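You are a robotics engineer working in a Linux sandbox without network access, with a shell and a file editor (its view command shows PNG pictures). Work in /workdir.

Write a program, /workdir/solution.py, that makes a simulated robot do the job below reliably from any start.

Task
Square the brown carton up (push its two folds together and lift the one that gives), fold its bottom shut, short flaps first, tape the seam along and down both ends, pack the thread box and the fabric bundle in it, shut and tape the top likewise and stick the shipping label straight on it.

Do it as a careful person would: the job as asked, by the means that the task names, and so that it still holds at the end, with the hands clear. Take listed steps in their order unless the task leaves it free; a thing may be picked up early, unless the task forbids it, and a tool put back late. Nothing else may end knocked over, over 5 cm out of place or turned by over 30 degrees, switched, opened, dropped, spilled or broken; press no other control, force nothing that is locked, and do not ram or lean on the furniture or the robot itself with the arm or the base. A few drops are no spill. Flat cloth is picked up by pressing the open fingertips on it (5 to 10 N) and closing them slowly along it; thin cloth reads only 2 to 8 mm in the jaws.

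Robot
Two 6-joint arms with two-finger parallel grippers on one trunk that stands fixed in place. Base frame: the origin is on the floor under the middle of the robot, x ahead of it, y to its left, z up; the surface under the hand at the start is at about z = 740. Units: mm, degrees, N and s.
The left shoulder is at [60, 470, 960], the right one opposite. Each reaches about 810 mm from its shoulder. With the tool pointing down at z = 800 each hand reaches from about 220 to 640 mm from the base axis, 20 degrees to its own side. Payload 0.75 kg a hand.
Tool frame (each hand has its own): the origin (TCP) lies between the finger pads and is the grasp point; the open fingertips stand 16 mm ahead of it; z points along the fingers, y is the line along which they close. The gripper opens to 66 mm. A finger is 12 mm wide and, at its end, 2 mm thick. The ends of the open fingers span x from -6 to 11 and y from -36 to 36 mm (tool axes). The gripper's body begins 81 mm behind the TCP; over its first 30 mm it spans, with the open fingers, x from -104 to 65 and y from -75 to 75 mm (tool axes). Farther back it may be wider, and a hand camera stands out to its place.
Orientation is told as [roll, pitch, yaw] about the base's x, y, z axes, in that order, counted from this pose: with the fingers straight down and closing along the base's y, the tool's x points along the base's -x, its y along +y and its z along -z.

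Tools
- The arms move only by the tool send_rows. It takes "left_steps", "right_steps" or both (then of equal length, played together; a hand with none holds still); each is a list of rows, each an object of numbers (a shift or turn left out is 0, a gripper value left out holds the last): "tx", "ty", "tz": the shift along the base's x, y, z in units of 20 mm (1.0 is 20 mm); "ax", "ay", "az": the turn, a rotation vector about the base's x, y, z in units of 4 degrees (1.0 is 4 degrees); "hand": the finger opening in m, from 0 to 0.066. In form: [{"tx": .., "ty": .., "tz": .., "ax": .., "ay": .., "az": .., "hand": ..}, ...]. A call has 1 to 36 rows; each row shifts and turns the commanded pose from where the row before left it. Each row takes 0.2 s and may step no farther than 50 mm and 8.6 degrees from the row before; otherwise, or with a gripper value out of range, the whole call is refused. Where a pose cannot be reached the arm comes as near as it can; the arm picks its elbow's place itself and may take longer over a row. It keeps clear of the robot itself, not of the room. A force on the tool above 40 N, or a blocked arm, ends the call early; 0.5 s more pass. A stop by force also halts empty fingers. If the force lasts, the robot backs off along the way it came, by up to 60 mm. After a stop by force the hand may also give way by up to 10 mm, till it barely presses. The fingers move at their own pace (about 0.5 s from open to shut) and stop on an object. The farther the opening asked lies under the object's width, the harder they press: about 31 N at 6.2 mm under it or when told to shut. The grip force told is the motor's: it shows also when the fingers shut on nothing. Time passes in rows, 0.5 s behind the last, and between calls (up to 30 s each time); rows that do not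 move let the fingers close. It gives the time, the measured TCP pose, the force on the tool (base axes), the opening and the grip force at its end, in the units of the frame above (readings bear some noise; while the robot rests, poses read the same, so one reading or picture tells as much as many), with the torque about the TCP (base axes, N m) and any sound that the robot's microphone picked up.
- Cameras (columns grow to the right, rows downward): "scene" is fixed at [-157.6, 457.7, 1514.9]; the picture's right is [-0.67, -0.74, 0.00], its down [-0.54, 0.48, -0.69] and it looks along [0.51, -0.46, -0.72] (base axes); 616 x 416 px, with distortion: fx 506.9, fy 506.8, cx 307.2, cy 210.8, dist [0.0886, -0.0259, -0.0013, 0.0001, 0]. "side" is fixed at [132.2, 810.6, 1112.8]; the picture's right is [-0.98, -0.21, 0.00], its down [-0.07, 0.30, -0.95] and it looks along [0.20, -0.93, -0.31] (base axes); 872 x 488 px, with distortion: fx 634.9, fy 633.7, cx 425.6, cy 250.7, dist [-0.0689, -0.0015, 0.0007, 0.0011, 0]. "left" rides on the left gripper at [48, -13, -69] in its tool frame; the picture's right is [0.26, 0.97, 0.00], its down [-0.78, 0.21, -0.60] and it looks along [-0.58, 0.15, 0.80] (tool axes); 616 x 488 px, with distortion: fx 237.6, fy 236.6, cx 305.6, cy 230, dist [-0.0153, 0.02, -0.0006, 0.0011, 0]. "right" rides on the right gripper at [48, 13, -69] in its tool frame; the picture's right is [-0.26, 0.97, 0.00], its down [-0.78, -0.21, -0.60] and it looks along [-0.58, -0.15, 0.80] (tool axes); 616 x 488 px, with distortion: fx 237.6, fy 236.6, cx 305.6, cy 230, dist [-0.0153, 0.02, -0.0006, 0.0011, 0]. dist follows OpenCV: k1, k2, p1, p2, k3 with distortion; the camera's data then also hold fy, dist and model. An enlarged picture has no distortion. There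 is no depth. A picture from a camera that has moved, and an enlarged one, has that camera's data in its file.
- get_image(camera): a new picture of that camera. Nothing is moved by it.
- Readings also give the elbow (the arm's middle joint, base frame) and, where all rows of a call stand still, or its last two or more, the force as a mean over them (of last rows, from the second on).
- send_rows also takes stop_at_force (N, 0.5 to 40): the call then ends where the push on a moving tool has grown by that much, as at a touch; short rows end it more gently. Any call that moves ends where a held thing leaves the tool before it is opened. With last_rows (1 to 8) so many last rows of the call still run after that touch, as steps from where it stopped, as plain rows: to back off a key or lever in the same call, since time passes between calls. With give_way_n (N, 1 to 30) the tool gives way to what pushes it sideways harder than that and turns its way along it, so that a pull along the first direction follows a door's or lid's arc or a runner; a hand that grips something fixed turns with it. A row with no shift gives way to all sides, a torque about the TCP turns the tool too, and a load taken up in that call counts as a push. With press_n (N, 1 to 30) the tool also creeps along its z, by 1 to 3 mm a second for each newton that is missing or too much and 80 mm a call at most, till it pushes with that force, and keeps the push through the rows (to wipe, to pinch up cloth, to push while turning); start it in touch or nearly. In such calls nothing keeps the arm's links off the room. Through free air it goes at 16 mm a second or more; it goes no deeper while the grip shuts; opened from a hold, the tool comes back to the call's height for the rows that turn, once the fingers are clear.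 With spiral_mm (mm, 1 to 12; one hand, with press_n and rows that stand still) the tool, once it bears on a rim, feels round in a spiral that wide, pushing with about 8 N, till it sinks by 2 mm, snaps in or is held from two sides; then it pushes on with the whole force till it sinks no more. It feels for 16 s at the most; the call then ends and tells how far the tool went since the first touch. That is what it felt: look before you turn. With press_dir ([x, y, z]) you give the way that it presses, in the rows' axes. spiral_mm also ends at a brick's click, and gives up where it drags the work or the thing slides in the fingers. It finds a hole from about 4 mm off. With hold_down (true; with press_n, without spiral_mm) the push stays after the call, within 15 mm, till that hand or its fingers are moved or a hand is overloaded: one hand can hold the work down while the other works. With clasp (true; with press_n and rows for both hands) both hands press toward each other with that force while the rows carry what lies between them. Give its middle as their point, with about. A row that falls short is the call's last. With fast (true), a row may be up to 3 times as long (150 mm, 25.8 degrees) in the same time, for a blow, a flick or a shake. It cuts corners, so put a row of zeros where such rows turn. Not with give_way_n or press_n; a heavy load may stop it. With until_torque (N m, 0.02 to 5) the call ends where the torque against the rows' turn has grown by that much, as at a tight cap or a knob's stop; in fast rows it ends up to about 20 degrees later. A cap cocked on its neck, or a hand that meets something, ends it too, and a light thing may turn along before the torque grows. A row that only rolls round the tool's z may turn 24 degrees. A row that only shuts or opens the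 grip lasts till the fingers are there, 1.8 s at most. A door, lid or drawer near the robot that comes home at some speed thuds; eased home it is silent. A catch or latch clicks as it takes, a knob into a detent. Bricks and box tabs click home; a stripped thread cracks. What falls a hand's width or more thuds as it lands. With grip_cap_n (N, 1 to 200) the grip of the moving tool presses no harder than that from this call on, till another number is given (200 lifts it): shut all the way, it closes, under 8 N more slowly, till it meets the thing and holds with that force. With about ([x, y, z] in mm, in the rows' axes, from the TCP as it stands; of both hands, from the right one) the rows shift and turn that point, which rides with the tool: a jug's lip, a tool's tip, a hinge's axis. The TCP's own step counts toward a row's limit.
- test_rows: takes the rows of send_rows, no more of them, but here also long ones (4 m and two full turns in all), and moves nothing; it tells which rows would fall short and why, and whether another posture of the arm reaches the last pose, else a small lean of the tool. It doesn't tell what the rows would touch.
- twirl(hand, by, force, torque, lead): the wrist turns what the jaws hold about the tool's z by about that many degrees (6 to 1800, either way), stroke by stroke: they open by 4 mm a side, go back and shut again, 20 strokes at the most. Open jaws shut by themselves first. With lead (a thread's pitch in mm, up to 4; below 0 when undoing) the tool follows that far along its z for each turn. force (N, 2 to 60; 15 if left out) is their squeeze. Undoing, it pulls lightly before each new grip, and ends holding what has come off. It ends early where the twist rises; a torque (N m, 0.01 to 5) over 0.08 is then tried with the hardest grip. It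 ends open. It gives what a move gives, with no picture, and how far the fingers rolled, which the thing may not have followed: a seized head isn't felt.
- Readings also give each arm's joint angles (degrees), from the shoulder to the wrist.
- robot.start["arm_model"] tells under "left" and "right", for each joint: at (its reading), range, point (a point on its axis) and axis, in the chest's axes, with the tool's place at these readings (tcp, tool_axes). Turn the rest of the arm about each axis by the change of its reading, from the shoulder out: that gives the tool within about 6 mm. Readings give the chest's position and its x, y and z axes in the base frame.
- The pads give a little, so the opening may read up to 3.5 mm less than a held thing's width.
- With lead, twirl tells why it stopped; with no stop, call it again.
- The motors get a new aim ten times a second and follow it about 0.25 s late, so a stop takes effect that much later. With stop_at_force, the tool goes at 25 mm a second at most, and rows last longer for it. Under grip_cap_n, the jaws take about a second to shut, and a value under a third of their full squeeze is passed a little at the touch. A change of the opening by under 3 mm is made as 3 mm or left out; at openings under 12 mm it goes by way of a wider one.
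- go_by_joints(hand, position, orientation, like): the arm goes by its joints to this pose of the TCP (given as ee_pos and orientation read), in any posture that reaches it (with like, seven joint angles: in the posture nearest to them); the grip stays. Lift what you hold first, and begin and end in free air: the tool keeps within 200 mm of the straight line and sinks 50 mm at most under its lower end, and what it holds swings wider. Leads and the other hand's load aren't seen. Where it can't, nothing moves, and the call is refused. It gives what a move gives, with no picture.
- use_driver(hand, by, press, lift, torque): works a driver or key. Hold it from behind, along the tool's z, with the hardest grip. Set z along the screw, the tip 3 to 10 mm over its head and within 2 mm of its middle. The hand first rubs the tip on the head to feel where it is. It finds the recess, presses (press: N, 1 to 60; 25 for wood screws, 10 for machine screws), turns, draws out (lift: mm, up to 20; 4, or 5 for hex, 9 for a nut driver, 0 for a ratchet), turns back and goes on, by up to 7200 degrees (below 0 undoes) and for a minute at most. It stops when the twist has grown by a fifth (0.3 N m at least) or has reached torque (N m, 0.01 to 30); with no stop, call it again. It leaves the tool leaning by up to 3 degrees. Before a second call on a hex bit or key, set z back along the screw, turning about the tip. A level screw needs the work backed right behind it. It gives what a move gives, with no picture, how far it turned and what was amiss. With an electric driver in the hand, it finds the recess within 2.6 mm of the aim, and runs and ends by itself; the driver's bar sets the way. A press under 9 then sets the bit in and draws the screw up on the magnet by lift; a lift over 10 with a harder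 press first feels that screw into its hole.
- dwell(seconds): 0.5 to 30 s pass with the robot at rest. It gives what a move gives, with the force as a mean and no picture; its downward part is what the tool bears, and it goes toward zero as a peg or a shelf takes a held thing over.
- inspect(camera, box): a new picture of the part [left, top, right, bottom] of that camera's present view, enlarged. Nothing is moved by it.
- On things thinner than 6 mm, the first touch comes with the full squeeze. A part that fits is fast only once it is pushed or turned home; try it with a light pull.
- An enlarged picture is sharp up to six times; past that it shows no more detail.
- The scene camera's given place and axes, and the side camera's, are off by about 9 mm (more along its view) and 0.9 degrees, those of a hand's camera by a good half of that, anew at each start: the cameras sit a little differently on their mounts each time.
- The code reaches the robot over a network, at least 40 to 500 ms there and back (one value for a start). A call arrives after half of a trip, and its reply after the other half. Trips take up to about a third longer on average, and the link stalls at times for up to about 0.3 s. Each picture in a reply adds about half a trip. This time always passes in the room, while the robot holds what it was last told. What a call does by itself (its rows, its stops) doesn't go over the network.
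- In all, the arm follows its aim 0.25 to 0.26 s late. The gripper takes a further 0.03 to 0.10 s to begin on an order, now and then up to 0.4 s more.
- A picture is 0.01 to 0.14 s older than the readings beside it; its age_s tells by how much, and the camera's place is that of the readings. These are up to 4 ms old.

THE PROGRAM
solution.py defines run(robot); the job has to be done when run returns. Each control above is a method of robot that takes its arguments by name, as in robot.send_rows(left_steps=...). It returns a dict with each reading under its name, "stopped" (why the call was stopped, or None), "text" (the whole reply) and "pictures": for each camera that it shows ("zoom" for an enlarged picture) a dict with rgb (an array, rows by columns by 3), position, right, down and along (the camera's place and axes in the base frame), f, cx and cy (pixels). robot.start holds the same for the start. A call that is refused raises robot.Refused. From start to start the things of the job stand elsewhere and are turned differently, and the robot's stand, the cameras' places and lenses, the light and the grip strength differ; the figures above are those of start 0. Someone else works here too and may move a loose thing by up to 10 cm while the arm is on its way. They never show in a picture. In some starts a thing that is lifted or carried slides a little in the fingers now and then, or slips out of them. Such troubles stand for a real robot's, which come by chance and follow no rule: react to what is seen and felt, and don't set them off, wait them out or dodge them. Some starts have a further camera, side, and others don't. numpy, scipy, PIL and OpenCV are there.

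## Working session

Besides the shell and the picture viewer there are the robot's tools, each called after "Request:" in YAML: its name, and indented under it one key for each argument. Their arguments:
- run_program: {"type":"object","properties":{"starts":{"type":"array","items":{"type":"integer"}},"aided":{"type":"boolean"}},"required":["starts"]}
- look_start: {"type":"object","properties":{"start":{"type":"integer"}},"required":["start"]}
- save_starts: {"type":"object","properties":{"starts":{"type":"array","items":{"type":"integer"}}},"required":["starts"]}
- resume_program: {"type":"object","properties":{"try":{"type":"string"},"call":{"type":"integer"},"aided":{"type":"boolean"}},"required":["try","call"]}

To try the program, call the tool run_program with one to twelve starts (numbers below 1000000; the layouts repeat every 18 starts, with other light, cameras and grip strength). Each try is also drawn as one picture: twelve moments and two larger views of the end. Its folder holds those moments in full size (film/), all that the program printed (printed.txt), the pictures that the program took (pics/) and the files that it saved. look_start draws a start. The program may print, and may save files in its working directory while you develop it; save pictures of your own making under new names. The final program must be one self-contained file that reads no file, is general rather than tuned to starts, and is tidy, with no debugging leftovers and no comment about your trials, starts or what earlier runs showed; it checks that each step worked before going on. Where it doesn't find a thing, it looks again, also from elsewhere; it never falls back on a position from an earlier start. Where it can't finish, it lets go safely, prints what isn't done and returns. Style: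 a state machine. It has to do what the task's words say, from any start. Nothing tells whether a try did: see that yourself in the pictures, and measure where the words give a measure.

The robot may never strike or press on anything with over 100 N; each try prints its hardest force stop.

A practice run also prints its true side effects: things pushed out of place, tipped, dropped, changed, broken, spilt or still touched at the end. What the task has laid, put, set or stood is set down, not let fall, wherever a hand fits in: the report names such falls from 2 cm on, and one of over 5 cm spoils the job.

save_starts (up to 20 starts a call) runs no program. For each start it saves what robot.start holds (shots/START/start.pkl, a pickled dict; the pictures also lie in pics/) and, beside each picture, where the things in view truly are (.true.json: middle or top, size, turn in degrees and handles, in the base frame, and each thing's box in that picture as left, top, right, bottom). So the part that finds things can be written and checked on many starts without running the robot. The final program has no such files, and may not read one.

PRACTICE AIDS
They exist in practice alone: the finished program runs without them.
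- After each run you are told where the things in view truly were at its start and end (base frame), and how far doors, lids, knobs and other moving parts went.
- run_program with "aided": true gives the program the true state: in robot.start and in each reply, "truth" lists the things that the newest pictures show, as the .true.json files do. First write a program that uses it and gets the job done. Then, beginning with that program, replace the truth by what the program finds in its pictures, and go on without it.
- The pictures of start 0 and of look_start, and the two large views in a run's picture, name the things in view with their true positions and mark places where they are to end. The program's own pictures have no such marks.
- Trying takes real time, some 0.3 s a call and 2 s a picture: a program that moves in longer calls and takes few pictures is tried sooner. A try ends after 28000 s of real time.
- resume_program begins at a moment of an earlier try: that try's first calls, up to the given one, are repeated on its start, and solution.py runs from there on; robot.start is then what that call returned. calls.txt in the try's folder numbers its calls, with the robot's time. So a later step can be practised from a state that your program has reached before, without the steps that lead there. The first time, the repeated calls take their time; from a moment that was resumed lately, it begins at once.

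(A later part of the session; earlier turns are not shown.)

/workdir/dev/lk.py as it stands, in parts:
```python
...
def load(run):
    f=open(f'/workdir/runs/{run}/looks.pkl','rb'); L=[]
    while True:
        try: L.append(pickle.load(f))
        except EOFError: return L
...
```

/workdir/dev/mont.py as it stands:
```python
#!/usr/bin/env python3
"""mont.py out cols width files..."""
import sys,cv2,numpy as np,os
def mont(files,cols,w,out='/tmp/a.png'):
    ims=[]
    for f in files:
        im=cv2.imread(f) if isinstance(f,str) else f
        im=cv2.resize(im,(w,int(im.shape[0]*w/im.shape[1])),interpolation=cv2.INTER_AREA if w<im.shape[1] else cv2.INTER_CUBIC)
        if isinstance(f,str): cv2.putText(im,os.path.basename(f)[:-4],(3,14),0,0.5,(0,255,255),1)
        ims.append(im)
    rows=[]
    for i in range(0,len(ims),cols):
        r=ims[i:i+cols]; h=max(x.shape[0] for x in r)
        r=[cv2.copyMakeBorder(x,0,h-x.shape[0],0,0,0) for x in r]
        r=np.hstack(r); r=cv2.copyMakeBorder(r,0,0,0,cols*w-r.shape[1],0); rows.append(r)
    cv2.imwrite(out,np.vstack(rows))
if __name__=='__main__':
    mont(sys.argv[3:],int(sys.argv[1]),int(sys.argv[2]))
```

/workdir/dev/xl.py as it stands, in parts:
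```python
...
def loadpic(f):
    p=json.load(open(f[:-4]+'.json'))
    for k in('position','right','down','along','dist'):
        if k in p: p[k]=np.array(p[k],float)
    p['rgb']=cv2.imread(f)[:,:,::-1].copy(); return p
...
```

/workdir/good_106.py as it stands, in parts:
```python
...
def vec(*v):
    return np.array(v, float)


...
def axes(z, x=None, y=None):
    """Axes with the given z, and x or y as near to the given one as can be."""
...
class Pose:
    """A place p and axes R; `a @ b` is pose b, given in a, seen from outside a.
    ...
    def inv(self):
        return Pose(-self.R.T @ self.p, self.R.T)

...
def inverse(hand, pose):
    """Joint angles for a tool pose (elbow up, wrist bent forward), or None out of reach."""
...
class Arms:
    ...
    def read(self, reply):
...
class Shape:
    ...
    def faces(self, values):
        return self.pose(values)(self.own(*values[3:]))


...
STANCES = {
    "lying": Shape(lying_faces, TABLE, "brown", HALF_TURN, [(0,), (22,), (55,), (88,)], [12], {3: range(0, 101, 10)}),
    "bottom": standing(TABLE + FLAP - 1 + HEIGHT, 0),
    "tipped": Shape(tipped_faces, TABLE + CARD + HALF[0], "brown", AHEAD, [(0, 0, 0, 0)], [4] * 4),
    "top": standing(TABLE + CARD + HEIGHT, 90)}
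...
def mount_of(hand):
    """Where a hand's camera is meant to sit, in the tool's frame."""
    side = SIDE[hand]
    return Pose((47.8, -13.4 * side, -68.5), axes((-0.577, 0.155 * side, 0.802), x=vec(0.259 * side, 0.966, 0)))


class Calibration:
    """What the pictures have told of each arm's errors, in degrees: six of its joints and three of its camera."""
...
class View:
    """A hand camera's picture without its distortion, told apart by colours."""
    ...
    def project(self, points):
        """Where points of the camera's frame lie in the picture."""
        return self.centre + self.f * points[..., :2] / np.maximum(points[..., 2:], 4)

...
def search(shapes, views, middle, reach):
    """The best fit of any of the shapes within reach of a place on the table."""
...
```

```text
truly, at the end (base frame, mm): brown carton middle [429.0, -113.0, 792.0], turned 167.0 degrees; thread box middle [434.0, -79.0, 769.0], turned 171.0 degrees; brown carton inside top [446.0, -38.0, 748.0], turned 167.0 degrees; fabric bundle middle [451.0, 3.0, 766.0], turned -17.0 degrees; shipping label middle [460.0, -10.0, 845.0], turned -102.0 degrees; brown carton right top flap middle [381.0, -24.0, 839.0], turned to 90.0 degrees (shut 90.0, open 0.0); brown carton front top flap middle [437.0, -75.0, 843.0], turned to 90.2 degrees (shut 90.0, open 0.0); brown carton back top flap middle [459.0, -1.0, 843.0], turned to 90.3 degrees (shut 90.0, open 0.0); brown carton right wall middle [344.0, -15.0, 792.0], turned to 91.7 degrees (shut 90.0, open 0.0); brown carton left top flap middle [515.0, -52.0, 839.0], turned to 90.0 degrees (shut 90.0, open 0.0); brown carton back wall middle [467.0, 36.0, 792.0], turned to 88.3 degrees (shut 90.0, open 0.0); brown carton front bottom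 flap middle [437.0, -75.0, 742.0], turned to 90.0 degrees (shut 90.0, open 0.0); brown carton back bottom flap middle [459.0, -1.0, 742.0], turned to 90.0 degrees (shut 90.0, open 0.0); brown carton left wall middle [552.0, -62.0, 792.0], turned to 91.7 degrees (shut 90.0, open 0.0)
truly, parts that move: brown carton back bottom flap turns from 90 (shut) to 0 (open) degrees: 0 at the start, -49.5 to 90.3 on the way, 90 at the end; brown carton right bottom flap turns from 90 (shut) to 0 (open) degrees: -0 at the start, -17 to 137.6 on the way, 89.7 at the end; brown carton left bottom flap turns from 90 (shut) to 0 (open) degrees: 0 at the start, -17.2 to 134.6 on the way, 89.7 at the end; brown carton back wall turns from 90 (shut) to 0 (open) degrees: 178 at the start, 45 to 178 on the way, 88.3 at the end; brown carton front bottom flap turns from 90 (shut) to 0 (open) degrees: 0 at the start, -71.6 to 90.3 on the way, 90 at the end; brown carton right wall turns from 90 (shut) to 0 (open) degrees: 2 at the start, 2 to 135 on the way, 91.7 at the end; brown carton left wall turns from 90 (shut) to 0 (open) degrees: 2 at the start, 2 to 135 on the way, 91.7 at the end; brown carton back top flap turns from 90 (shut) to 0 (open) degrees: 0 at the start, -48.9 to 90.3 on the way, 90.3 at the end
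Done.

start 245: the program ran to its end; ended at 923 s after 461 calls; force stops 0; side effects: none; picture: runs/106_start245/film.png
truly, at the start (base frame, mm): brown carton middle [478.0, 29.0, 742.0], turned -173.0 degrees; thread box middle [363.0, 278.0, 762.0], turned -160.0 degrees; brown carton inside top [473.0, 73.0, 818.0], turned -173.0 degrees; fabric bundle middle [465.0, -490.0, 759.0], turned 2.0 degrees; shipping label middle [485.0, 275.0, 815.0], turned -90.0 degrees; brown carton back top flap middle [340.0, -77.0, 751.0], turned to 0.0 degrees (shut 90.0, open 0.0); brown carton right top flap middle [309.0, -77.0, 744.0], turned to -0.0 degrees (shut 90.0, open 0.0); brown carton back wall middle [329.0, 11.0, 751.0], turned to 178.0 degrees (shut 90.0, open 0.0); brown carton back bottom flap middle [319.0, 99.0, 751.0], turned to 0.0 degrees (shut 90.0, open 0.0); label feeder middle [511.0, 275.0, 777.0], turned -90.0 degrees; brown carton front bottom flap middle [468.0, 117.0, 742.0], turned to 0.0 degrees (shut 90.0, open 0.0); brown carton front top flap middle [489.0, -59.0, 742.0], turned to 0.0 degrees (shut 90.0, open 0.0); brown carton left bottom flap middle [498.0, 117.0, 748.0], turned to 0.0 degrees (shut 90.0, open 0.0); brown carton left top flap middle [518.0, -52.0, 748.0], turned to 0.0 degrees (shut 90.0, open 0.0); red tape gun middle [374.0, -366.0, 769.0], turned 10.0 degrees; brown carton left wall middle [508.0, 32.0, 748.0], turned to 2.0 degrees (shut 90.0, open 0.0)
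truly, at the end (base frame, mm): brown carton middle [403.0, -120.0, 792.0], turned 162.0 degrees; thread box middle [411.0, -91.0, 769.0], turned 162.0 degrees; brown carton inside top [427.0, -47.0, 748.0], turned 162.0 degrees; fabric bundle middle [436.0, -5.0, 766.0], turned -21.0 degrees; shipping label middle [442.0, -23.0, 845.0], turned -109.0 degrees; brown carton right top flap middle [364.0, -27.0, 839.0], turned to 90.0 degrees (shut 90.0, open 0.0); brown carton front top flap middle [415.0, -83.0, 843.0], turned to 90.1 degrees (shut 90.0, open 0.0); brown carton back top flap middle [444.0, -12.0, 843.0], turned to 90.3 degrees (shut 90.0, open 0.0); brown carton right wall middle [328.0, -14.0, 792.0], turned to 91.7 degrees (shut 90.0, open 0.0); brown carton left top flap middle [495.0, -68.0, 839.0], turned to 90.0 degrees (shut 90.0, open 0.0); brown carton back wall middle [456.0, 25.0, 792.0], turned to 88.3 degrees (shut 90.0, open 0.0); brown carton left wall middle [531.0, -81.0, 792.0], turned to 91.7 degrees (shut 90.0, open 0.0); brown carton back bottom flap middle [444.0, -12.0, 742.0], turned to 90.0 degrees (shut 90.0, open 0.0); brown carton left bottom flap middle [495.0, -68.0, 745.0], turned to 89.7 degrees (shut 90.0, open 0.0); red tape gun middle [372.0, -372.0, 769.0], turned 5.0 degrees
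truly, parts that move: brown carton back top flap turns from 90 (shut) to 0 (open) degrees: 0 at the start, -49 to 90.3 on the way, 90.3 at the end; brown carton right top flap turns from 90 (shut) to 0 (open) degrees: -0 at the start, -0 to 118 on the way, 90 at the end; brown carton back wall turns from 90 (shut) to 0 (open) degrees: 178 at the start, 45 to 178 on the way, 88.3 at the end; brown carton back bottom flap turns from 90 (shut) to 0 (open) degrees: 0 at the start, -48.8 to 90.3 on the way, 90 at the end; brown carton front bottom flap turns from 90 (shut) to 0 (open) degrees: 0 at the start, -71.5 to 90.3 on the way, 90 at the end; brown carton front top flap turns from 90 (shut) to 0 (open) degrees: 0 at the start, -70.9 to 90.3 on the way, 90.1 at the end; brown carton left bottom flap turns from 90 (shut) to 0 (open) degrees: 0 at the start, -16.5 to 128.5 on the way, 89.7 at the end; brown carton left top flap turns from 90 (shut) to 0 (open) degrees: 0 at the start, 0 to 122.6 on the way, 90 at the end
Done.

start 250: the program ran to its end; ended at 889 s after 473 calls; force stops 0; side effects: none; picture: runs/106_start250/film.png
truly, at the start (base frame, mm): brown carton middle [395.0, 10.0, 742.0], turned -90.0 degrees; thread box middle [334.0, 281.0, 762.0], turned -111.0 degrees; brown carton inside top [350.0, 10.0, 818.0], turned -90.0 degrees; fabric bundle middle [534.0, -509.0, 759.0], turned 7.0 degrees; shipping label middle [535.0, 275.0, 815.0], turned -90.0 degrees; brown carton back bottom flap middle [306.0, -140.0, 751.0], turned to 0.0 degrees (shut 90.0, open 0.0); brown carton left bottom flap middle [310.0, 40.0, 748.0], turned to 0.0 degrees (shut 90.0, open 0.0); brown carton right bottom flap middle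 [310.0, -170.0, 744.0], turned to -0.0 degrees (shut 90.0, open 0.0); brown carton left wall middle [395.0, 40.0, 748.0], turned to 2.0 degrees (shut 90.0, open 0.0); brown carton back wall middle [395.0, -140.0, 751.0], turned to 178.0 degrees (shut 90.0, open 0.0); brown carton front bottom flap middle [306.0, 10.0, 742.0], turned to 0.0 degrees (shut 90.0, open 0.0); brown carton right wall middle [395.0, -170.0, 744.0], turned to 2.0 degrees (shut 90.0, open 0.0); brown carton left top flap middle [480.0, 40.0, 748.0], turned to 0.0 degrees (shut 90.0, open 0.0); brown carton front top flap middle [484.0, 10.0, 742.0], turned to 0.0 degrees (shut 90.0, open 0.0); brown carton back top flap middle [484.0, -140.0, 751.0], turned to 0.0 degrees (shut 90.0, open 0.0); label feeder middle [561.0, 275.0, 777.0], turned -90.0 degrees
truly, at the end (base frame, mm): brown carton middle [410.0, -84.0, 792.0], turned 168.0 degrees; thread box middle [409.0, -52.0, 769.0], turned -11.0 degrees; brown carton inside top [427.0, -9.0, 748.0], turned 168.0 degrees; fabric bundle middle [428.0, 31.0, 766.0], turned -12.0 degrees; shipping label middle [439.0, 18.0, 845.0], turned -102.0 degrees; brown carton right top flap middle [361.0, 4.0, 839.0], turned to 90.0 degrees (shut 90.0, open 0.0); brown carton front top flap middle [418.0, -47.0, 843.0], turned to 90.1 degrees (shut 90.0, open 0.0); brown carton back top flap middle [439.0, 28.0, 843.0], turned to 90.3 degrees (shut 90.0, open 0.0); brown carton right wall middle [324.0, 14.0, 792.0], turned to 91.6 degrees (shut 90.0, open 0.0); brown carton back wall middle [447.0, 65.0, 792.0], turned to 88.4 degrees (shut 90.0, open 0.0); brown carton left top flap middle [496.0, -23.0, 839.0], turned to 90.0 degrees (shut 90.0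, open 0.0); brown carton front bottom flap middle [418.0, -47.0, 742.0], turned to 90.0 degrees (shut 90.0, open 0.0); brown carton back bottom flap middle [439.0, 28.0, 742.0], turned to 90.0 degrees (shut 90.0, open 0.0); brown carton left wall middle [533.0, -32.0, 792.0], turned to 91.6 degrees (shut 90.0, open 0.0)
truly, parts that move: brown carton back bottom flap turns from 90 (shut) to 0 (open) degrees: 0 at the start, -49 to 90.3 on the way, 90 at the end; brown carton left bottom flap turns from 90 (shut) to 0 (open) degrees: 0 at the start, -13.7 to 132.2 on the way, 89.7 at the end; brown carton right bottom flap turns from 90 (shut) to 0 (open) degrees: -0 at the start, -19.8 to 133.9 on the way, 89.7 at the end; brown carton left wall turns from 90 (shut) to 0 (open) degrees: 2 at the start, 2 to 135 on the way, 91.6 at the end; brown carton back wall turns from 90 (shut) to 0 (open) degrees: 178 at the start, 45 to 178 on the way, 88.4 at the end; brown carton front bottom flap turns from 90 (shut) to 0 (open) degrees: 0 at the start, -71.4 to 90.3 on the way, 90 at the end; brown carton right wall turns from 90 (shut) to 0 (open) degrees: 2 at the start, 2 to 135 on the way, 91.6 at the end; brown carton left top flap turns from 90 (shut) to 0 (open) degrees: 0 at the start, 0 to 122.2 on the way, 90 at the end
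Done.

start 251: the program ran to its end; ended at 899 s after 462 calls; force stops 0; side effects: fabric bundle was let fall 2 cm into its place; picture: runs/106_start251/film.png
truly, at the start (base frame, mm): brown carton middle [445.0, 10.0, 742.0], turned -90.0 degrees; thread box middle [356.0, 289.0, 762.0], turned 165.0 degrees; brown carton inside top [400.0, 10.0, 818.0], turned -90.0 degrees; fabric bundle middle [565.0, -490.0, 759.0], turned 2.0 degrees; shipping label middle [585.0, 275.0, 815.0], turned -90.0 degrees; brown carton back bottom flap middle [356.0, -140.0, 751.0], turned to 0.0 degrees (shut 90.0, open 0.0); brown carton right bottom flap middle [360.0, -170.0, 744.0], turned to -0.0 degrees (shut 90.0, open 0.0); brown carton left bottom flap middle [360.0, 40.0, 748.0], turned to 0.0 degrees (shut 90.0, open 0.0); brown carton left wall middle [445.0, 40.0, 748.0], turned to 2.0 degrees (shut 90.0, open 0.0); brown carton back wall middle [445.0, -140.0, 751.0], turned to 178.0 degrees (shut 90.0, open 0.0); brown carton front bottom flap middle [356.0, 10.0, 742.0], turned to 0.0 degrees (shut 90.0, open 0.0); brown carton right wall middle [445.0, -170.0, 744.0], turned to 2.0 degrees (shut 90.0, open 0.0); brown carton left top flap middle [530.0, 40.0, 748.0], turned to 0.0 degrees (shut 90.0, open 0.0); brown carton front top flap middle [534.0, 10.0, 742.0], turned to 0.0 degrees (shut 90.0, open 0.0); label feeder middle [611.0, 275.0, 777.0], turned -90.0 degrees; brown carton back top flap middle [534.0, -140.0, 751.0], turned to 0.0 degrees (shut 90.0, open 0.0)
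truly, at the end (base frame, mm): brown carton middle [396.0, -120.0, 792.0], turned 158.0 degrees; thread box middle [405.0, -88.0, 769.0], turned 161.0 degrees; brown carton inside top [425.0, -49.0, 748.0], turned 158.0 degrees; fabric bundle middle [436.0, -11.0, 766.0], turned -22.0 degrees; shipping label middle [436.0, -24.0, 845.0], turned -112.0 degrees; brown carton front top flap middle [411.0, -85.0, 843.0], turned to 90.2 degrees (shut 90.0, open 0.0); brown carton right top flap middle [363.0, -25.0, 839.0], turned to 90.0 degrees (shut 90.0, open 0.0); brown carton back top flap middle [444.0, -15.0, 843.0], turned to 90.3 degrees (shut 90.0, open 0.0); brown carton right wall middle [329.0, -10.0, 792.0], turned to 91.7 degrees (shut 90.0, open 0.0); brown carton left top flap middle [491.0, -75.0, 839.0], turned to 90.0 degrees (shut 90.0, open 0.0); brown carton back wall middle [459.0, 20.0, 792.0], turned to 88.3 degrees (shut 90.0, open 0.0); brown carton right bottom flap middle [363.0, -25.0, 745.0], turned to 89.7 degrees (shut 90.0, open 0.0); brown carton front bottom flap middle [411.0, -85.0, 742.0], turned to 90.0 degrees (shut 90.0, open 0.0); brown carton left wall middle [526.0, -90.0, 792.0], turned to 91.7 degrees (shut 90.0, open 0.0); brown carton back bottom flap middle [444.0, -15.0, 742.0], turned to 90.0 degrees (shut 90.0, open 0.0); brown carton left bottom flap middle [491.0, -75.0, 745.0], turned to 89.7 degrees (shut 90.0, open 0.0)
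truly, parts that move: brown carton back bottom flap turns from 90 (shut) to 0 (open) degrees: 0 at the start, -49.5 to 90.3 on the way, 90 at the end; brown carton right bottom flap turns from 90 (shut) to 0 (open) degrees: -0 at the start, -19 to 130.4 on the way, 89.7 at the end; brown carton left bottom flap turns from 90 (shut) to 0 (open) degrees: 0 at the start, -17.1 to 138.9 on the way, 89.7 at the end; brown carton left wall turns from 90 (shut) to 0 (open) degrees: 2 at the start, 2 to 135 on the way, 91.7 at the end; brown carton back wall turns from 90 (shut) to 0 (open) degrees: 178 at the start, 45 to 178 on the way, 88.3 at the end; brown carton front bottom flap turns from 90 (shut) to 0 (open) degrees: 0 at the start, -72.5 to 90.3 on the way, 90 at the end; brown carton right wall turns from 90 (shut) to 0 (open) degrees: 2 at the start, 2 to 135 on the way, 91.7 at the end; brown carton left top flap turns from 90 (shut) to 0 (open) degrees: 0 at the start, 0 to 122.6 on the way, 90 at the end
Done.

start 252: the program ran to its end; ended at 1036 s after 558 calls; force stops 0; side effects: none; picture: runs/106_start252/film.png
truly, at the start (base frame, mm): brown carton middle [345.0, 10.0, 742.0], turned -90.0 degrees; thread box middle [261.0, 295.0, 762.0], turned -78.0 degrees; brown carton inside top [300.0, 10.0, 818.0], turned -90.0 degrees; fabric bundle middle [465.0, -490.0, 759.0], turned 2.0 degrees; shipping label middle [485.0, 275.0, 815.0], turned -90.0 degrees; label feeder middle [511.0, 275.0, 777.0], turned -90.0 degrees; brown carton left wall middle [345.0, 40.0, 748.0], turned to 2.0 degrees (shut 90.0, open 0.0); brown carton left top flap middle [430.0, 40.0, 748.0], turned to 0.0 degrees (shut 90.0, open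 0.0); brown carton left bottom flap middle [260.0, 40.0, 748.0], turned to 0.0 degrees (shut 90.0, open 0.0); brown carton back wall middle [345.0, -140.0, 751.0], turned to 178.0 degrees (shut 90.0, open 0.0); brown carton back bottom flap middle [256.0, -140.0, 751.0], turned to 0.0 degrees (shut 90.0, open 0.0); brown carton front top flap middle [434.0, 10.0, 742.0], turned to 0.0 degrees (shut 90.0, open 0.0); brown carton back top flap middle [434.0, -140.0, 751.0], turned to 0.0 degrees (shut 90.0, open 0.0); brown carton front bottom flap middle [256.0, 10.0, 742.0], turned to 0.0 degrees (shut 90.0, open 0.0); brown carton right top flap middle [430.0, -170.0, 744.0], turned to -0.0 degrees (shut 90.0, open 0.0); red tape gun middle [374.0, -366.0, 769.0], turned 10.0 degrees
truly, at the end (base frame, mm): brown carton middle [455.0, -116.0, 792.0], turned 159.0 degrees; thread box middle [462.0, -81.0, 769.0], turned -19.0 degrees; brown carton inside top [483.0, -44.0, 748.0], turned 159.0 degrees; fabric bundle middle [494.0, -3.0, 766.0], turned -22.0 degrees; shipping label middle [499.0, -20.0, 845.0], turned -111.0 degrees; brown carton right top flap middle [421.0, -21.0, 839.0], turned to 90.0 degrees (shut 90.0, open 0.0); brown carton front top flap middle [469.0, -80.0, 843.0], turned to 90.1 degrees (shut 90.0, open 0.0); brown carton right wall middle [386.0, -6.0, 792.0], turned to 91.7 degrees (shut 90.0, open 0.0); brown carton back top flap middle [502.0, -10.0, 843.0], turned to 90.3 degrees (shut 90.0, open 0.0); brown carton left top flap middle [550.0, -69.0, 839.0], turned to 90.0 degrees (shut 90.0, open 0.0); brown carton back wall middle [516.0, 26.0, 792.0], turned to 88.3 degrees (shut 90.0, open 0.0); brown carton front bottom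 flap middle [469.0, -80.0, 742.0], turned to 90.0 degrees (shut 90.0, open 0.0); red tape gun middle [366.0, -377.0, 769.0], turned 1.0 degrees
truly, parts that move: brown carton left wall turns from 90 (shut) to 0 (open) degrees: 2 at the start, 2 to 135 on the way, 91.7 at the end; brown carton left top flap turns from 90 (shut) to 0 (open) degrees: 0 at the start, 0 to 119.8 on the way, 90 at the end; brown carton left bottom flap turns from 90 (shut) to 0 (open) degrees: 0 at the start, -16.5 to 133.3 on the way, 89.7 at the end; brown carton back wall turns from 90 (shut) to 0 (open) degrees: 178 at the start, 45 to 178 on the way, 88.3 at the end; brown carton back bottom flap turns from 90 (shut) to 0 (open) degrees: 0 at the start, -48.9 to 90.3 on the way, 90 at the end; brown carton front top flap turns from 90 (shut) to 0 (open) degrees: 0 at the start, -70.6 to 90.3 on the way, 90.1 at the end; brown carton back top flap turns from 90 (shut) to 0 (open) degrees: 0 at the start, -48.4 to 90.4 on the way, 90.3 at the end; brown carton front bottom flap turns from 90 (shut) to 0 (open) degrees: 0 at the start, -71.6 to 90.3 on the way, 90 at the end
tape_near_half: the tape parted at the near edge
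Done.

start 254: the program ran to its end; ended at 925 s after 452 calls; force stops 0; side effects: none; picture: runs/106_start254/film.png
truly, at the start (base frame, mm): brown carton middle [448.0, 53.0, 742.0], turned -91.0 degrees; thread box middle [337.0, 265.0, 762.0], turned -45.0 degrees; brown carton inside top [404.0, 53.0, 818.0], turned -91.0 degrees; fabric bundle middle [489.0, -447.0, 759.0], turned 2.0 degrees; shipping label middle [485.0, 263.0, 815.0], turned -56.0 degrees; brown carton back bottom flap middle [358.0, -96.0, 751.0], turned to 0.0 degrees (shut 90.0, open 0.0); brown carton right bottom flap middle [362.0, -126.0, 744.0], turned to -0.0 degrees (shut 90.0, open 0.0); brown carton back wall middle [447.0, -97.0, 751.0], turned to 178.0 degrees (shut 90.0, open 0.0); label feeder middle [507.0, 278.0, 777.0], turned -56.0 degrees; brown carton right wall middle [447.0, -127.0, 744.0], turned to 2.0 degrees (shut 90.0, open 0.0); brown carton left bottom flap middle [364.0, 84.0, 748.0], turned to 0.0 degrees (shut 90.0, open 0.0); brown carton front bottom flap middle [360.0, 54.0, 742.0], turned to 0.0 degrees (shut 90.0, open 0.0); brown carton left wall middle [449.0, 83.0, 748.0], turned to 2.0 degrees (shut 90.0, open 0.0); brown carton back top flap middle [536.0, -98.0, 751.0], turned to 0.0 degrees (shut 90.0, open 0.0); brown carton right top flap middle [532.0, -128.0, 744.0], turned to -0.0 degrees (shut 90.0, open 0.0); brown carton left top flap middle [534.0, 82.0, 748.0], turned to 0.0 degrees (shut 90.0, open 0.0)
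truly, at the end (base frame, mm): brown carton middle [418.0, -104.0, 792.0], turned 168.0 degrees; thread box middle [424.0, -71.0, 769.0], turned -12.0 degrees; brown carton inside top [433.0, -29.0, 748.0], turned 168.0 degrees; fabric bundle middle [440.0, 15.0, 766.0], turned -12.0 degrees; shipping label middle [443.0, 0.0, 845.0], turned -102.0 degrees; brown carton right top flap middle [368.0, -17.0, 839.0], turned to 90.0 degrees (shut 90.0, open 0.0); brown carton front top flap middle [425.0, -67.0, 843.0], turned to 90.0 degrees (shut 90.0, open 0.0); brown carton back top flap middle [446.0, 8.0, 843.0], turned to 90.3 degrees (shut 90.0, open 0.0); brown carton right wall middle [331.0, -8.0, 792.0], turned to 91.7 degrees (shut 90.0, open 0.0); brown carton left top flap middle [503.0, -42.0, 839.0], turned to 90.0 degrees (shut 90.0, open 0.0); brown carton back wall middle [453.0, 45.0, 792.0], turned to 88.3 degrees (shut 90.0, open 0.0); brown carton front bottom flap middle [425.0, -67.0, 742.0], turned to 90.0 degrees (shut 90.0, open 0.0); brown carton left wall middle [540.0, -51.0, 792.0], turned to 91.7 degrees (shut 90.0, open 0.0); brown carton back bottom flap middle [446.0, 8.0, 742.0], turned to 90.0 degrees (shut 90.0, open 0.0)
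truly, parts that move: brown carton back bottom flap turns from 90 (shut) to 0 (open) degrees: 0 at the start, -48.3 to 90.4 on the way, 90 at the end; brown carton right bottom flap turns from 90 (shut) to 0 (open) degrees: -0 at the start, -17.7 to 135.2 on the way, 89.7 at the end; brown carton back wall turns from 90 (shut) to 0 (open) degrees: 178 at the start, 45.9 to 178 on the way, 88.3 at the end; brown carton right wall turns from 90 (shut) to 0 (open) degrees: 2 at the start, 2 to 134.1 on the way, 91.7 at the end; brown carton left bottom flap turns from 90 (shut) to 0 (open) degrees: 0 at the start, -18.6 to 132.5 on the way, 89.7 at the end; brown carton front bottom flap turns from 90 (shut) to 0 (open) degrees: 0 at the start, -70.3 to 90.3 on the way, 90 at the end; brown carton left wall turns from 90 (shut) to 0 (open) degrees: 2 at the start, 2 to 134.1 on the way, 91.7 at the end; brown carton back top flap turns from 90 (shut) to 0 (open) degrees: 0 at the start, -49.1 to 90.4 on the way, 90.3 at the end
Done.

start 266: the program ran to its end; ended at 1170 s after 548 calls; force stops 25, the hardest at 51 N; side effects: none; picture: runs/106_start266/film.png
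truly, at the start (base frame, mm): brown carton middle [379.0, 52.0, 742.0], turned -75.0 degrees; thread box middle [523.0, 310.0, 762.0], turned -128.0 degrees; brown carton inside top [335.0, 40.0, 818.0], turned -75.0 degrees; fabric bundle middle [493.0, -507.0, 759.0], turned 6.0 degrees; shipping label middle [662.0, 246.0, 815.0], turned -72.0 degrees; brown carton back bottom flap middle [331.0, -116.0, 751.0], turned to 0.0 degrees (shut 90.0, open 0.0); brown carton front bottom flap middle [293.0, 29.0, 742.0], turned to 0.0 degrees (shut 90.0, open 0.0); brown carton left bottom flap middle [289.0, 59.0, 748.0], turned to 0.0 degrees (shut 90.0, open 0.0); brown carton back wall middle [417.0, -93.0, 751.0], turned to 178.0 degrees (shut 90.0, open 0.0); brown carton left wall middle [371.0, 81.0, 748.0], turned to 2.0 degrees (shut 90.0, open 0.0); brown carton back top flap middle [503.0, -71.0, 751.0], turned to 0.0 degrees (shut 90.0, open 0.0); brown carton front top flap middle [464.0, 74.0, 742.0], turned to 0.0 degrees (shut 90.0, open 0.0); brown carton left top flap middle [453.0, 102.0, 748.0], turned to 0.0 degrees (shut 90.0, open 0.0)
truly, at the end (base frame, mm): brown carton middle [364.0, -137.0, 866.0], turned -18.0 degrees; thread box middle [523.0, 310.0, 762.0], turned -128.0 degrees; brown carton inside top [387.0, -64.0, 911.0], turned -18.0 degrees; fabric bundle middle [493.0, -507.0, 759.0], turned 6.0 degrees; shipping label middle [662.0, 246.0, 815.0], turned -72.0 degrees; brown carton left bottom flap middle [324.0, -45.0, 916.0], turned to 85.4 degrees (shut 90.0, open 0.0); brown carton front bottom flap middle [357.0, -158.0, 948.0], turned to -36.5 degrees (shut 90.0, open 0.0); brown carton right bottom flap middle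 [456.0, -84.0, 914.0], turned to 88.8 degrees (shut 90.0, open 0.0); brown carton back bottom flap middle [407.0, -21.0, 940.0], turned to 52.9 degrees (shut 90.0, open 0.0); brown carton left wall middle [288.0, -32.0, 866.0], turned to 87.4 degrees (shut 90.0, open 0.0); brown carton right wall middle [492.0, -97.0, 866.0], turned to 87.4 degrees (shut 90.0, open 0.0); brown carton back wall middle [416.0, 8.0, 866.0], turned to 92.6 degrees (shut 90.0, open 0.0); brown carton left top flap middle [288.0, -32.0, 781.0], turned to 0.0 degrees (shut 90.0, open 0.0); brown carton right top flap middle [492.0, -97.0, 781.0], turned to -0.0 degrees (shut 90.0, open 0.0); brown carton front top flap middle [364.0, -136.0, 778.0], turned to 1.1 degrees (shut 90.0, open 0.0); brown carton back top flap middle [415.0, 4.0, 778.0], turned to 5.9 degrees (shut 90.0, open 0.0)
truly, parts that move: brown carton back bottom flap turns from 90 (shut) to 0 (open) degrees: 0 at the start, -48.2 to 90.7 on the way, 52.9 at the end; brown carton front bottom flap turns from 90 (shut) to 0 (open) degrees: 0 at the start, -71 to 0.3 on the way, -36.5 at the end; brown carton left bottom flap turns from 90 (shut) to 0 (open) degrees: 0 at the start, -18.9 to 134.8 on the way, 85.4 at the end; brown carton back wall turns from 90 (shut) to 0 (open) degrees: 178 at the start, 48.1 to 178 on the way, 92.6 at the end; brown carton left wall turns from 90 (shut) to 0 (open) degrees: 2 at the start, 2 to 131.9 on the way, 87.4 at the end; brown carton back top flap turns from 90 (shut) to 0 (open) degrees: 0 at the start, -1 to 17.9 on the way, 5.9 at the end; brown carton front top flap turns from 90 (shut) to 0 (open) degrees: 0 at the start, -6.5 to 5.9 on the way, 1.1 at the end; brown carton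 left top flap turns from 90 (shut) to 0 (open) degrees: 0 at the start, 0 to 0 on the way, 0 at the end
line_up_gun: the tape gun does not sit in the hand as it should
line_up_gun: the tape gun does not sit in the hand as it should
line_up_gun: the tape gun does not sit in the hand as it should
line_up_gun: the tape gun does not sit in the hand as it should
line_up_gun: the tape gun does not sit in the hand as it should
line_up_gun: the tape gun does not sit in the hand as it should
look_at_carton: the carton is not to be seen
shift_carton: the carton is no longer where it was
line_up_gun: the tape gun does not sit in the hand as it should
hand_over: tried too often
Not done: the bottom is not shut and taped; the thread box is not packed; the fabric bundle is not packed; the top is not shut and taped; the label is not stuck on
```

```bash
cd /workdir
cat > /tmp/p.py <<'E'
import glob,json,os,numpy as np,subprocess
fs=sorted(glob.glob('/workdir/runs/106_start266/pics/*_right.png'),key=lambda f:int(os.path.basename(f).split('_')[0]))
for f in fs[10:34]:
    j=json.load(open(f[:-4]+'.json')); print(os.path.basename(f)[:3],np.round(j['position']).astype(int).tolist(),end='; ')
E
python3 /tmp/p.py
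```

```text
098 [217, -176, 1182]; 102 [304, 20, 1109]; 116 [217, -175, 1182]; 123 [217, -96, 1232]; 128 [307, -264, 1142]; 132 [466, -168, 1074]; 143 [217, -178, 1181]; 151 [217, -96, 1228]; 156 [307, -263, 1144]; 158 [350, -127, 1084]; 180 [216, -176, 1182]; 182 [279, -394, 1055]; 185 [469, -371, 912]; 191 [468, -375, 1075]; 197 [386, -144, 1188]; 213 [216, -176, 1180]; 220 [219, -91, 1221]; 225 [308, -263, 1143]; 228 [396, -161, 1056]; 235 [218, -176, 1181]; 237 [280, -393, 1055]; 239 [468, -370, 912]; 246 [468, -374, 1075]; 252 [390, -136, 1184]; 
```

View /workdir/runs/106_start266/film.png

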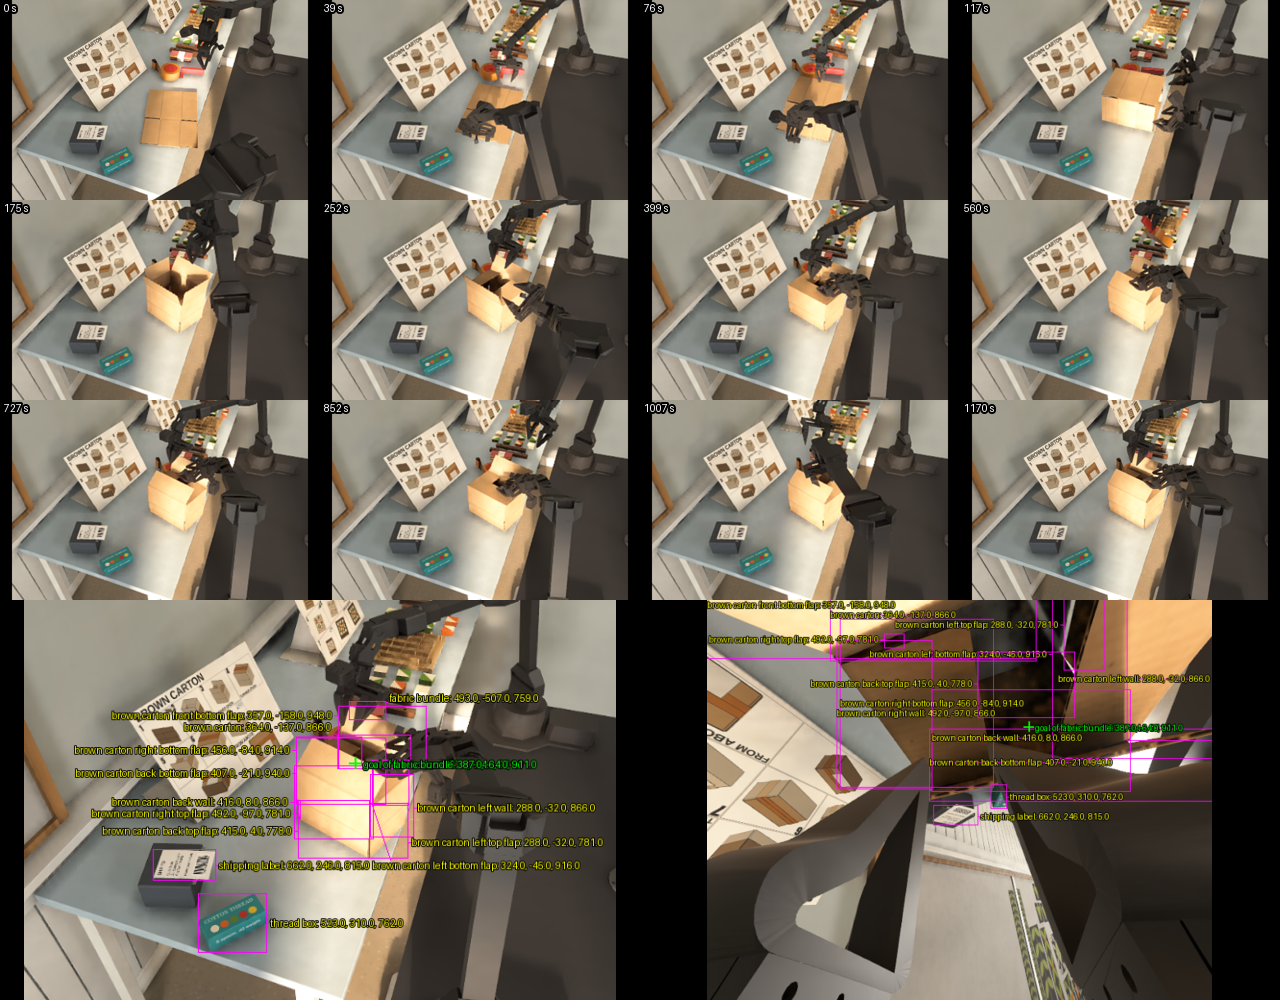

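```bash
cd /workdir && d=runs/106_start266/pics && ls $d | grep png | sed -n '24,44p' | tr '\n' ' '; python3 dev/mont.py 4 390 $d/14[1-3]_left.png $d/143_right.png $d/151_right.png $d/156_right.png $d/158_right.png $d/180_right.png $d/191_right.png $d/197_right.png
```

```text
098_right.png 101_left.png 102_right.png 115_left.png 116_right.png 122_left.png 123_right.png 127_left.png 128_right.png 131_left.png 132_right.png 142_left.png 143_right.png 150_left.png 151_right.png 155_left.png 156_right.png 158_right.png 159_left.png 180_right.png 182_right.png 
```

View /tmp/a.png

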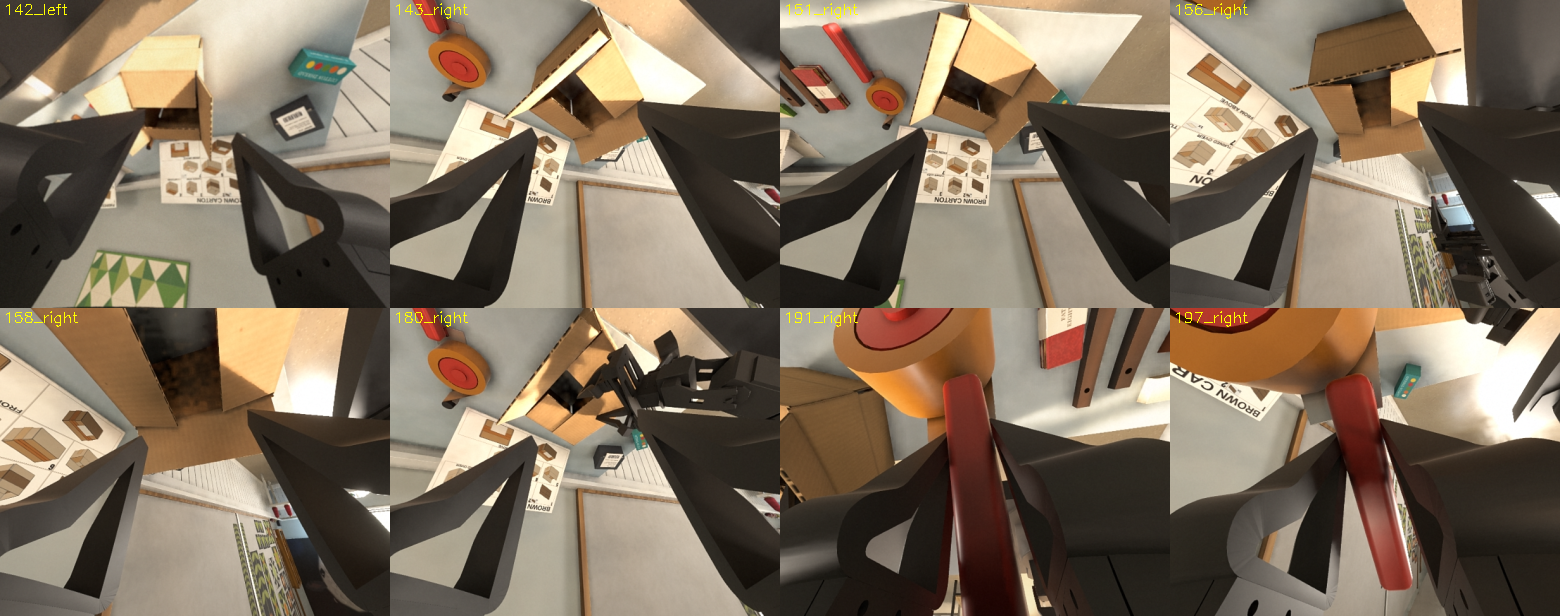

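```bash
cd /workdir && cat > dev/sun.py <<'E'
"""sun.py prog run pics..: colour masks and carton fits"""
import sys,glob,os,json
os.environ['OMP_NUM_THREADS']='1'; os.environ['OPENBLAS_NUM_THREADS']='1'
sys.path.insert(0,'/workdir/dev'); from xl import loadpic
exec(open(sys.argv[1]).read()); cv2.setNumThreads(1); np.set_printoptions(suppress=True,linewidth=200)
from multiprocessing import Pool
def mk(f):
    hand=f[:-4].split('_')[-1]; p=loadpic(f); read=Pose(p['position'],axes(p['along'],x=vec(*p['right'])))@mount_of(hand).inv()
    v=View(p,hand,66,inverse(hand,read),Calibration()); v.raw=cv2.undistort(p['rgb'],np.array([[p['f'],0,p['cx']],[0,p['fy'],p['cy']],[0,0,1]]),p['dist'],None,np.array([[p['f'],0,p['cx']],[0,p['f'],p['cy']],[0,0,1]])); return v
def one(spec):
    vs=[mk(glob.glob('/workdir/runs/%s/pics/%03d_*.png'%(sys.argv[2],int(n)))[0]) for n in spec.split(',')]
    fit=search([STANCES['bottom']],vs,vec(396,-50,900),140); ims=[]
    for v,c in zip(vs,fit.cameras):
        im=v.raw.copy(); m=np.dstack([v.colours['brown']*255]*3).astype(np.uint8)
        for f in v.project(c.inv()(fit.shape.faces(fit.values))):
            for t in(im,m): cv2.polylines(t,[f.round().astype(np.int32)],True,(0,90,255),1)
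        ims.append(np.vstack([im[:290,90:440],m[:290,90:440]]))
    print(spec,fit.values.round(),round(fit.found,2),round(fit.merit)); return ims
if __name__=='__main__':
    ims=sum(Pool(2).map(one,sys.argv[3:]),[]); cv2.imwrite('/tmp/a.png',np.hstack(ims[:5])[:,:,::-1])
E
python3 dev/sun.py good_106.py 106_start266 142,143 150,151 180 155,156 115,116 122,123; python3 - <<'E'
import cv2
for f,pts in(('142_left',[(260,85),(255,140),(185,155),(330,130),(140,40)]),('143_right',[(280,100),(230,145),(350,125),(330,80),(440,120),(440,60),(180,260)])):
    im=cv2.imread('/workdir/runs/106_start266/pics/%s.png'%f)[:,:,::-1]
    print(f,[(p,im[p[1],p[0]].tolist()) for p in pts])
E
```

```text
142,143 [396. -51. -25.  88. -21.  89.  75.  78.] 0.7 175
180 [375. -62. -18.  86.  41.  91.  87.  78.] 0.79 208
115,116 [377. -57. -11.  89. -16.  -7. -11.  -5.] 0.44 122
150,151 [ 425.  -40. -113.   89.   21.   73.   34.   23.] 0.58 165
155,156 [390. -51. -22.  89. -21.  83.  74.  76.] 0.66 239
122,123 [398. -51. -25.  85. -21.  -7.  -7.  -7.] 0.61 247
142_left [((260, 85), [248, 239, 188]), ((255, 140), [249, 201, 136]), ((185, 155), [252, 249, 216]), ((330, 130), [210, 185, 156]), ((140, 40), [144, 117, 85])]
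143_right [((280, 100), [255, 255, 214]), ((230, 145), [255, 254, 205]), ((350, 125), [253, 229, 151]), ((330, 80), [124, 70, 28]), ((440, 120), [255, 255, 246]), ((440, 60), [213, 177, 133]), ((180, 260), [57, 51, 46])]
```

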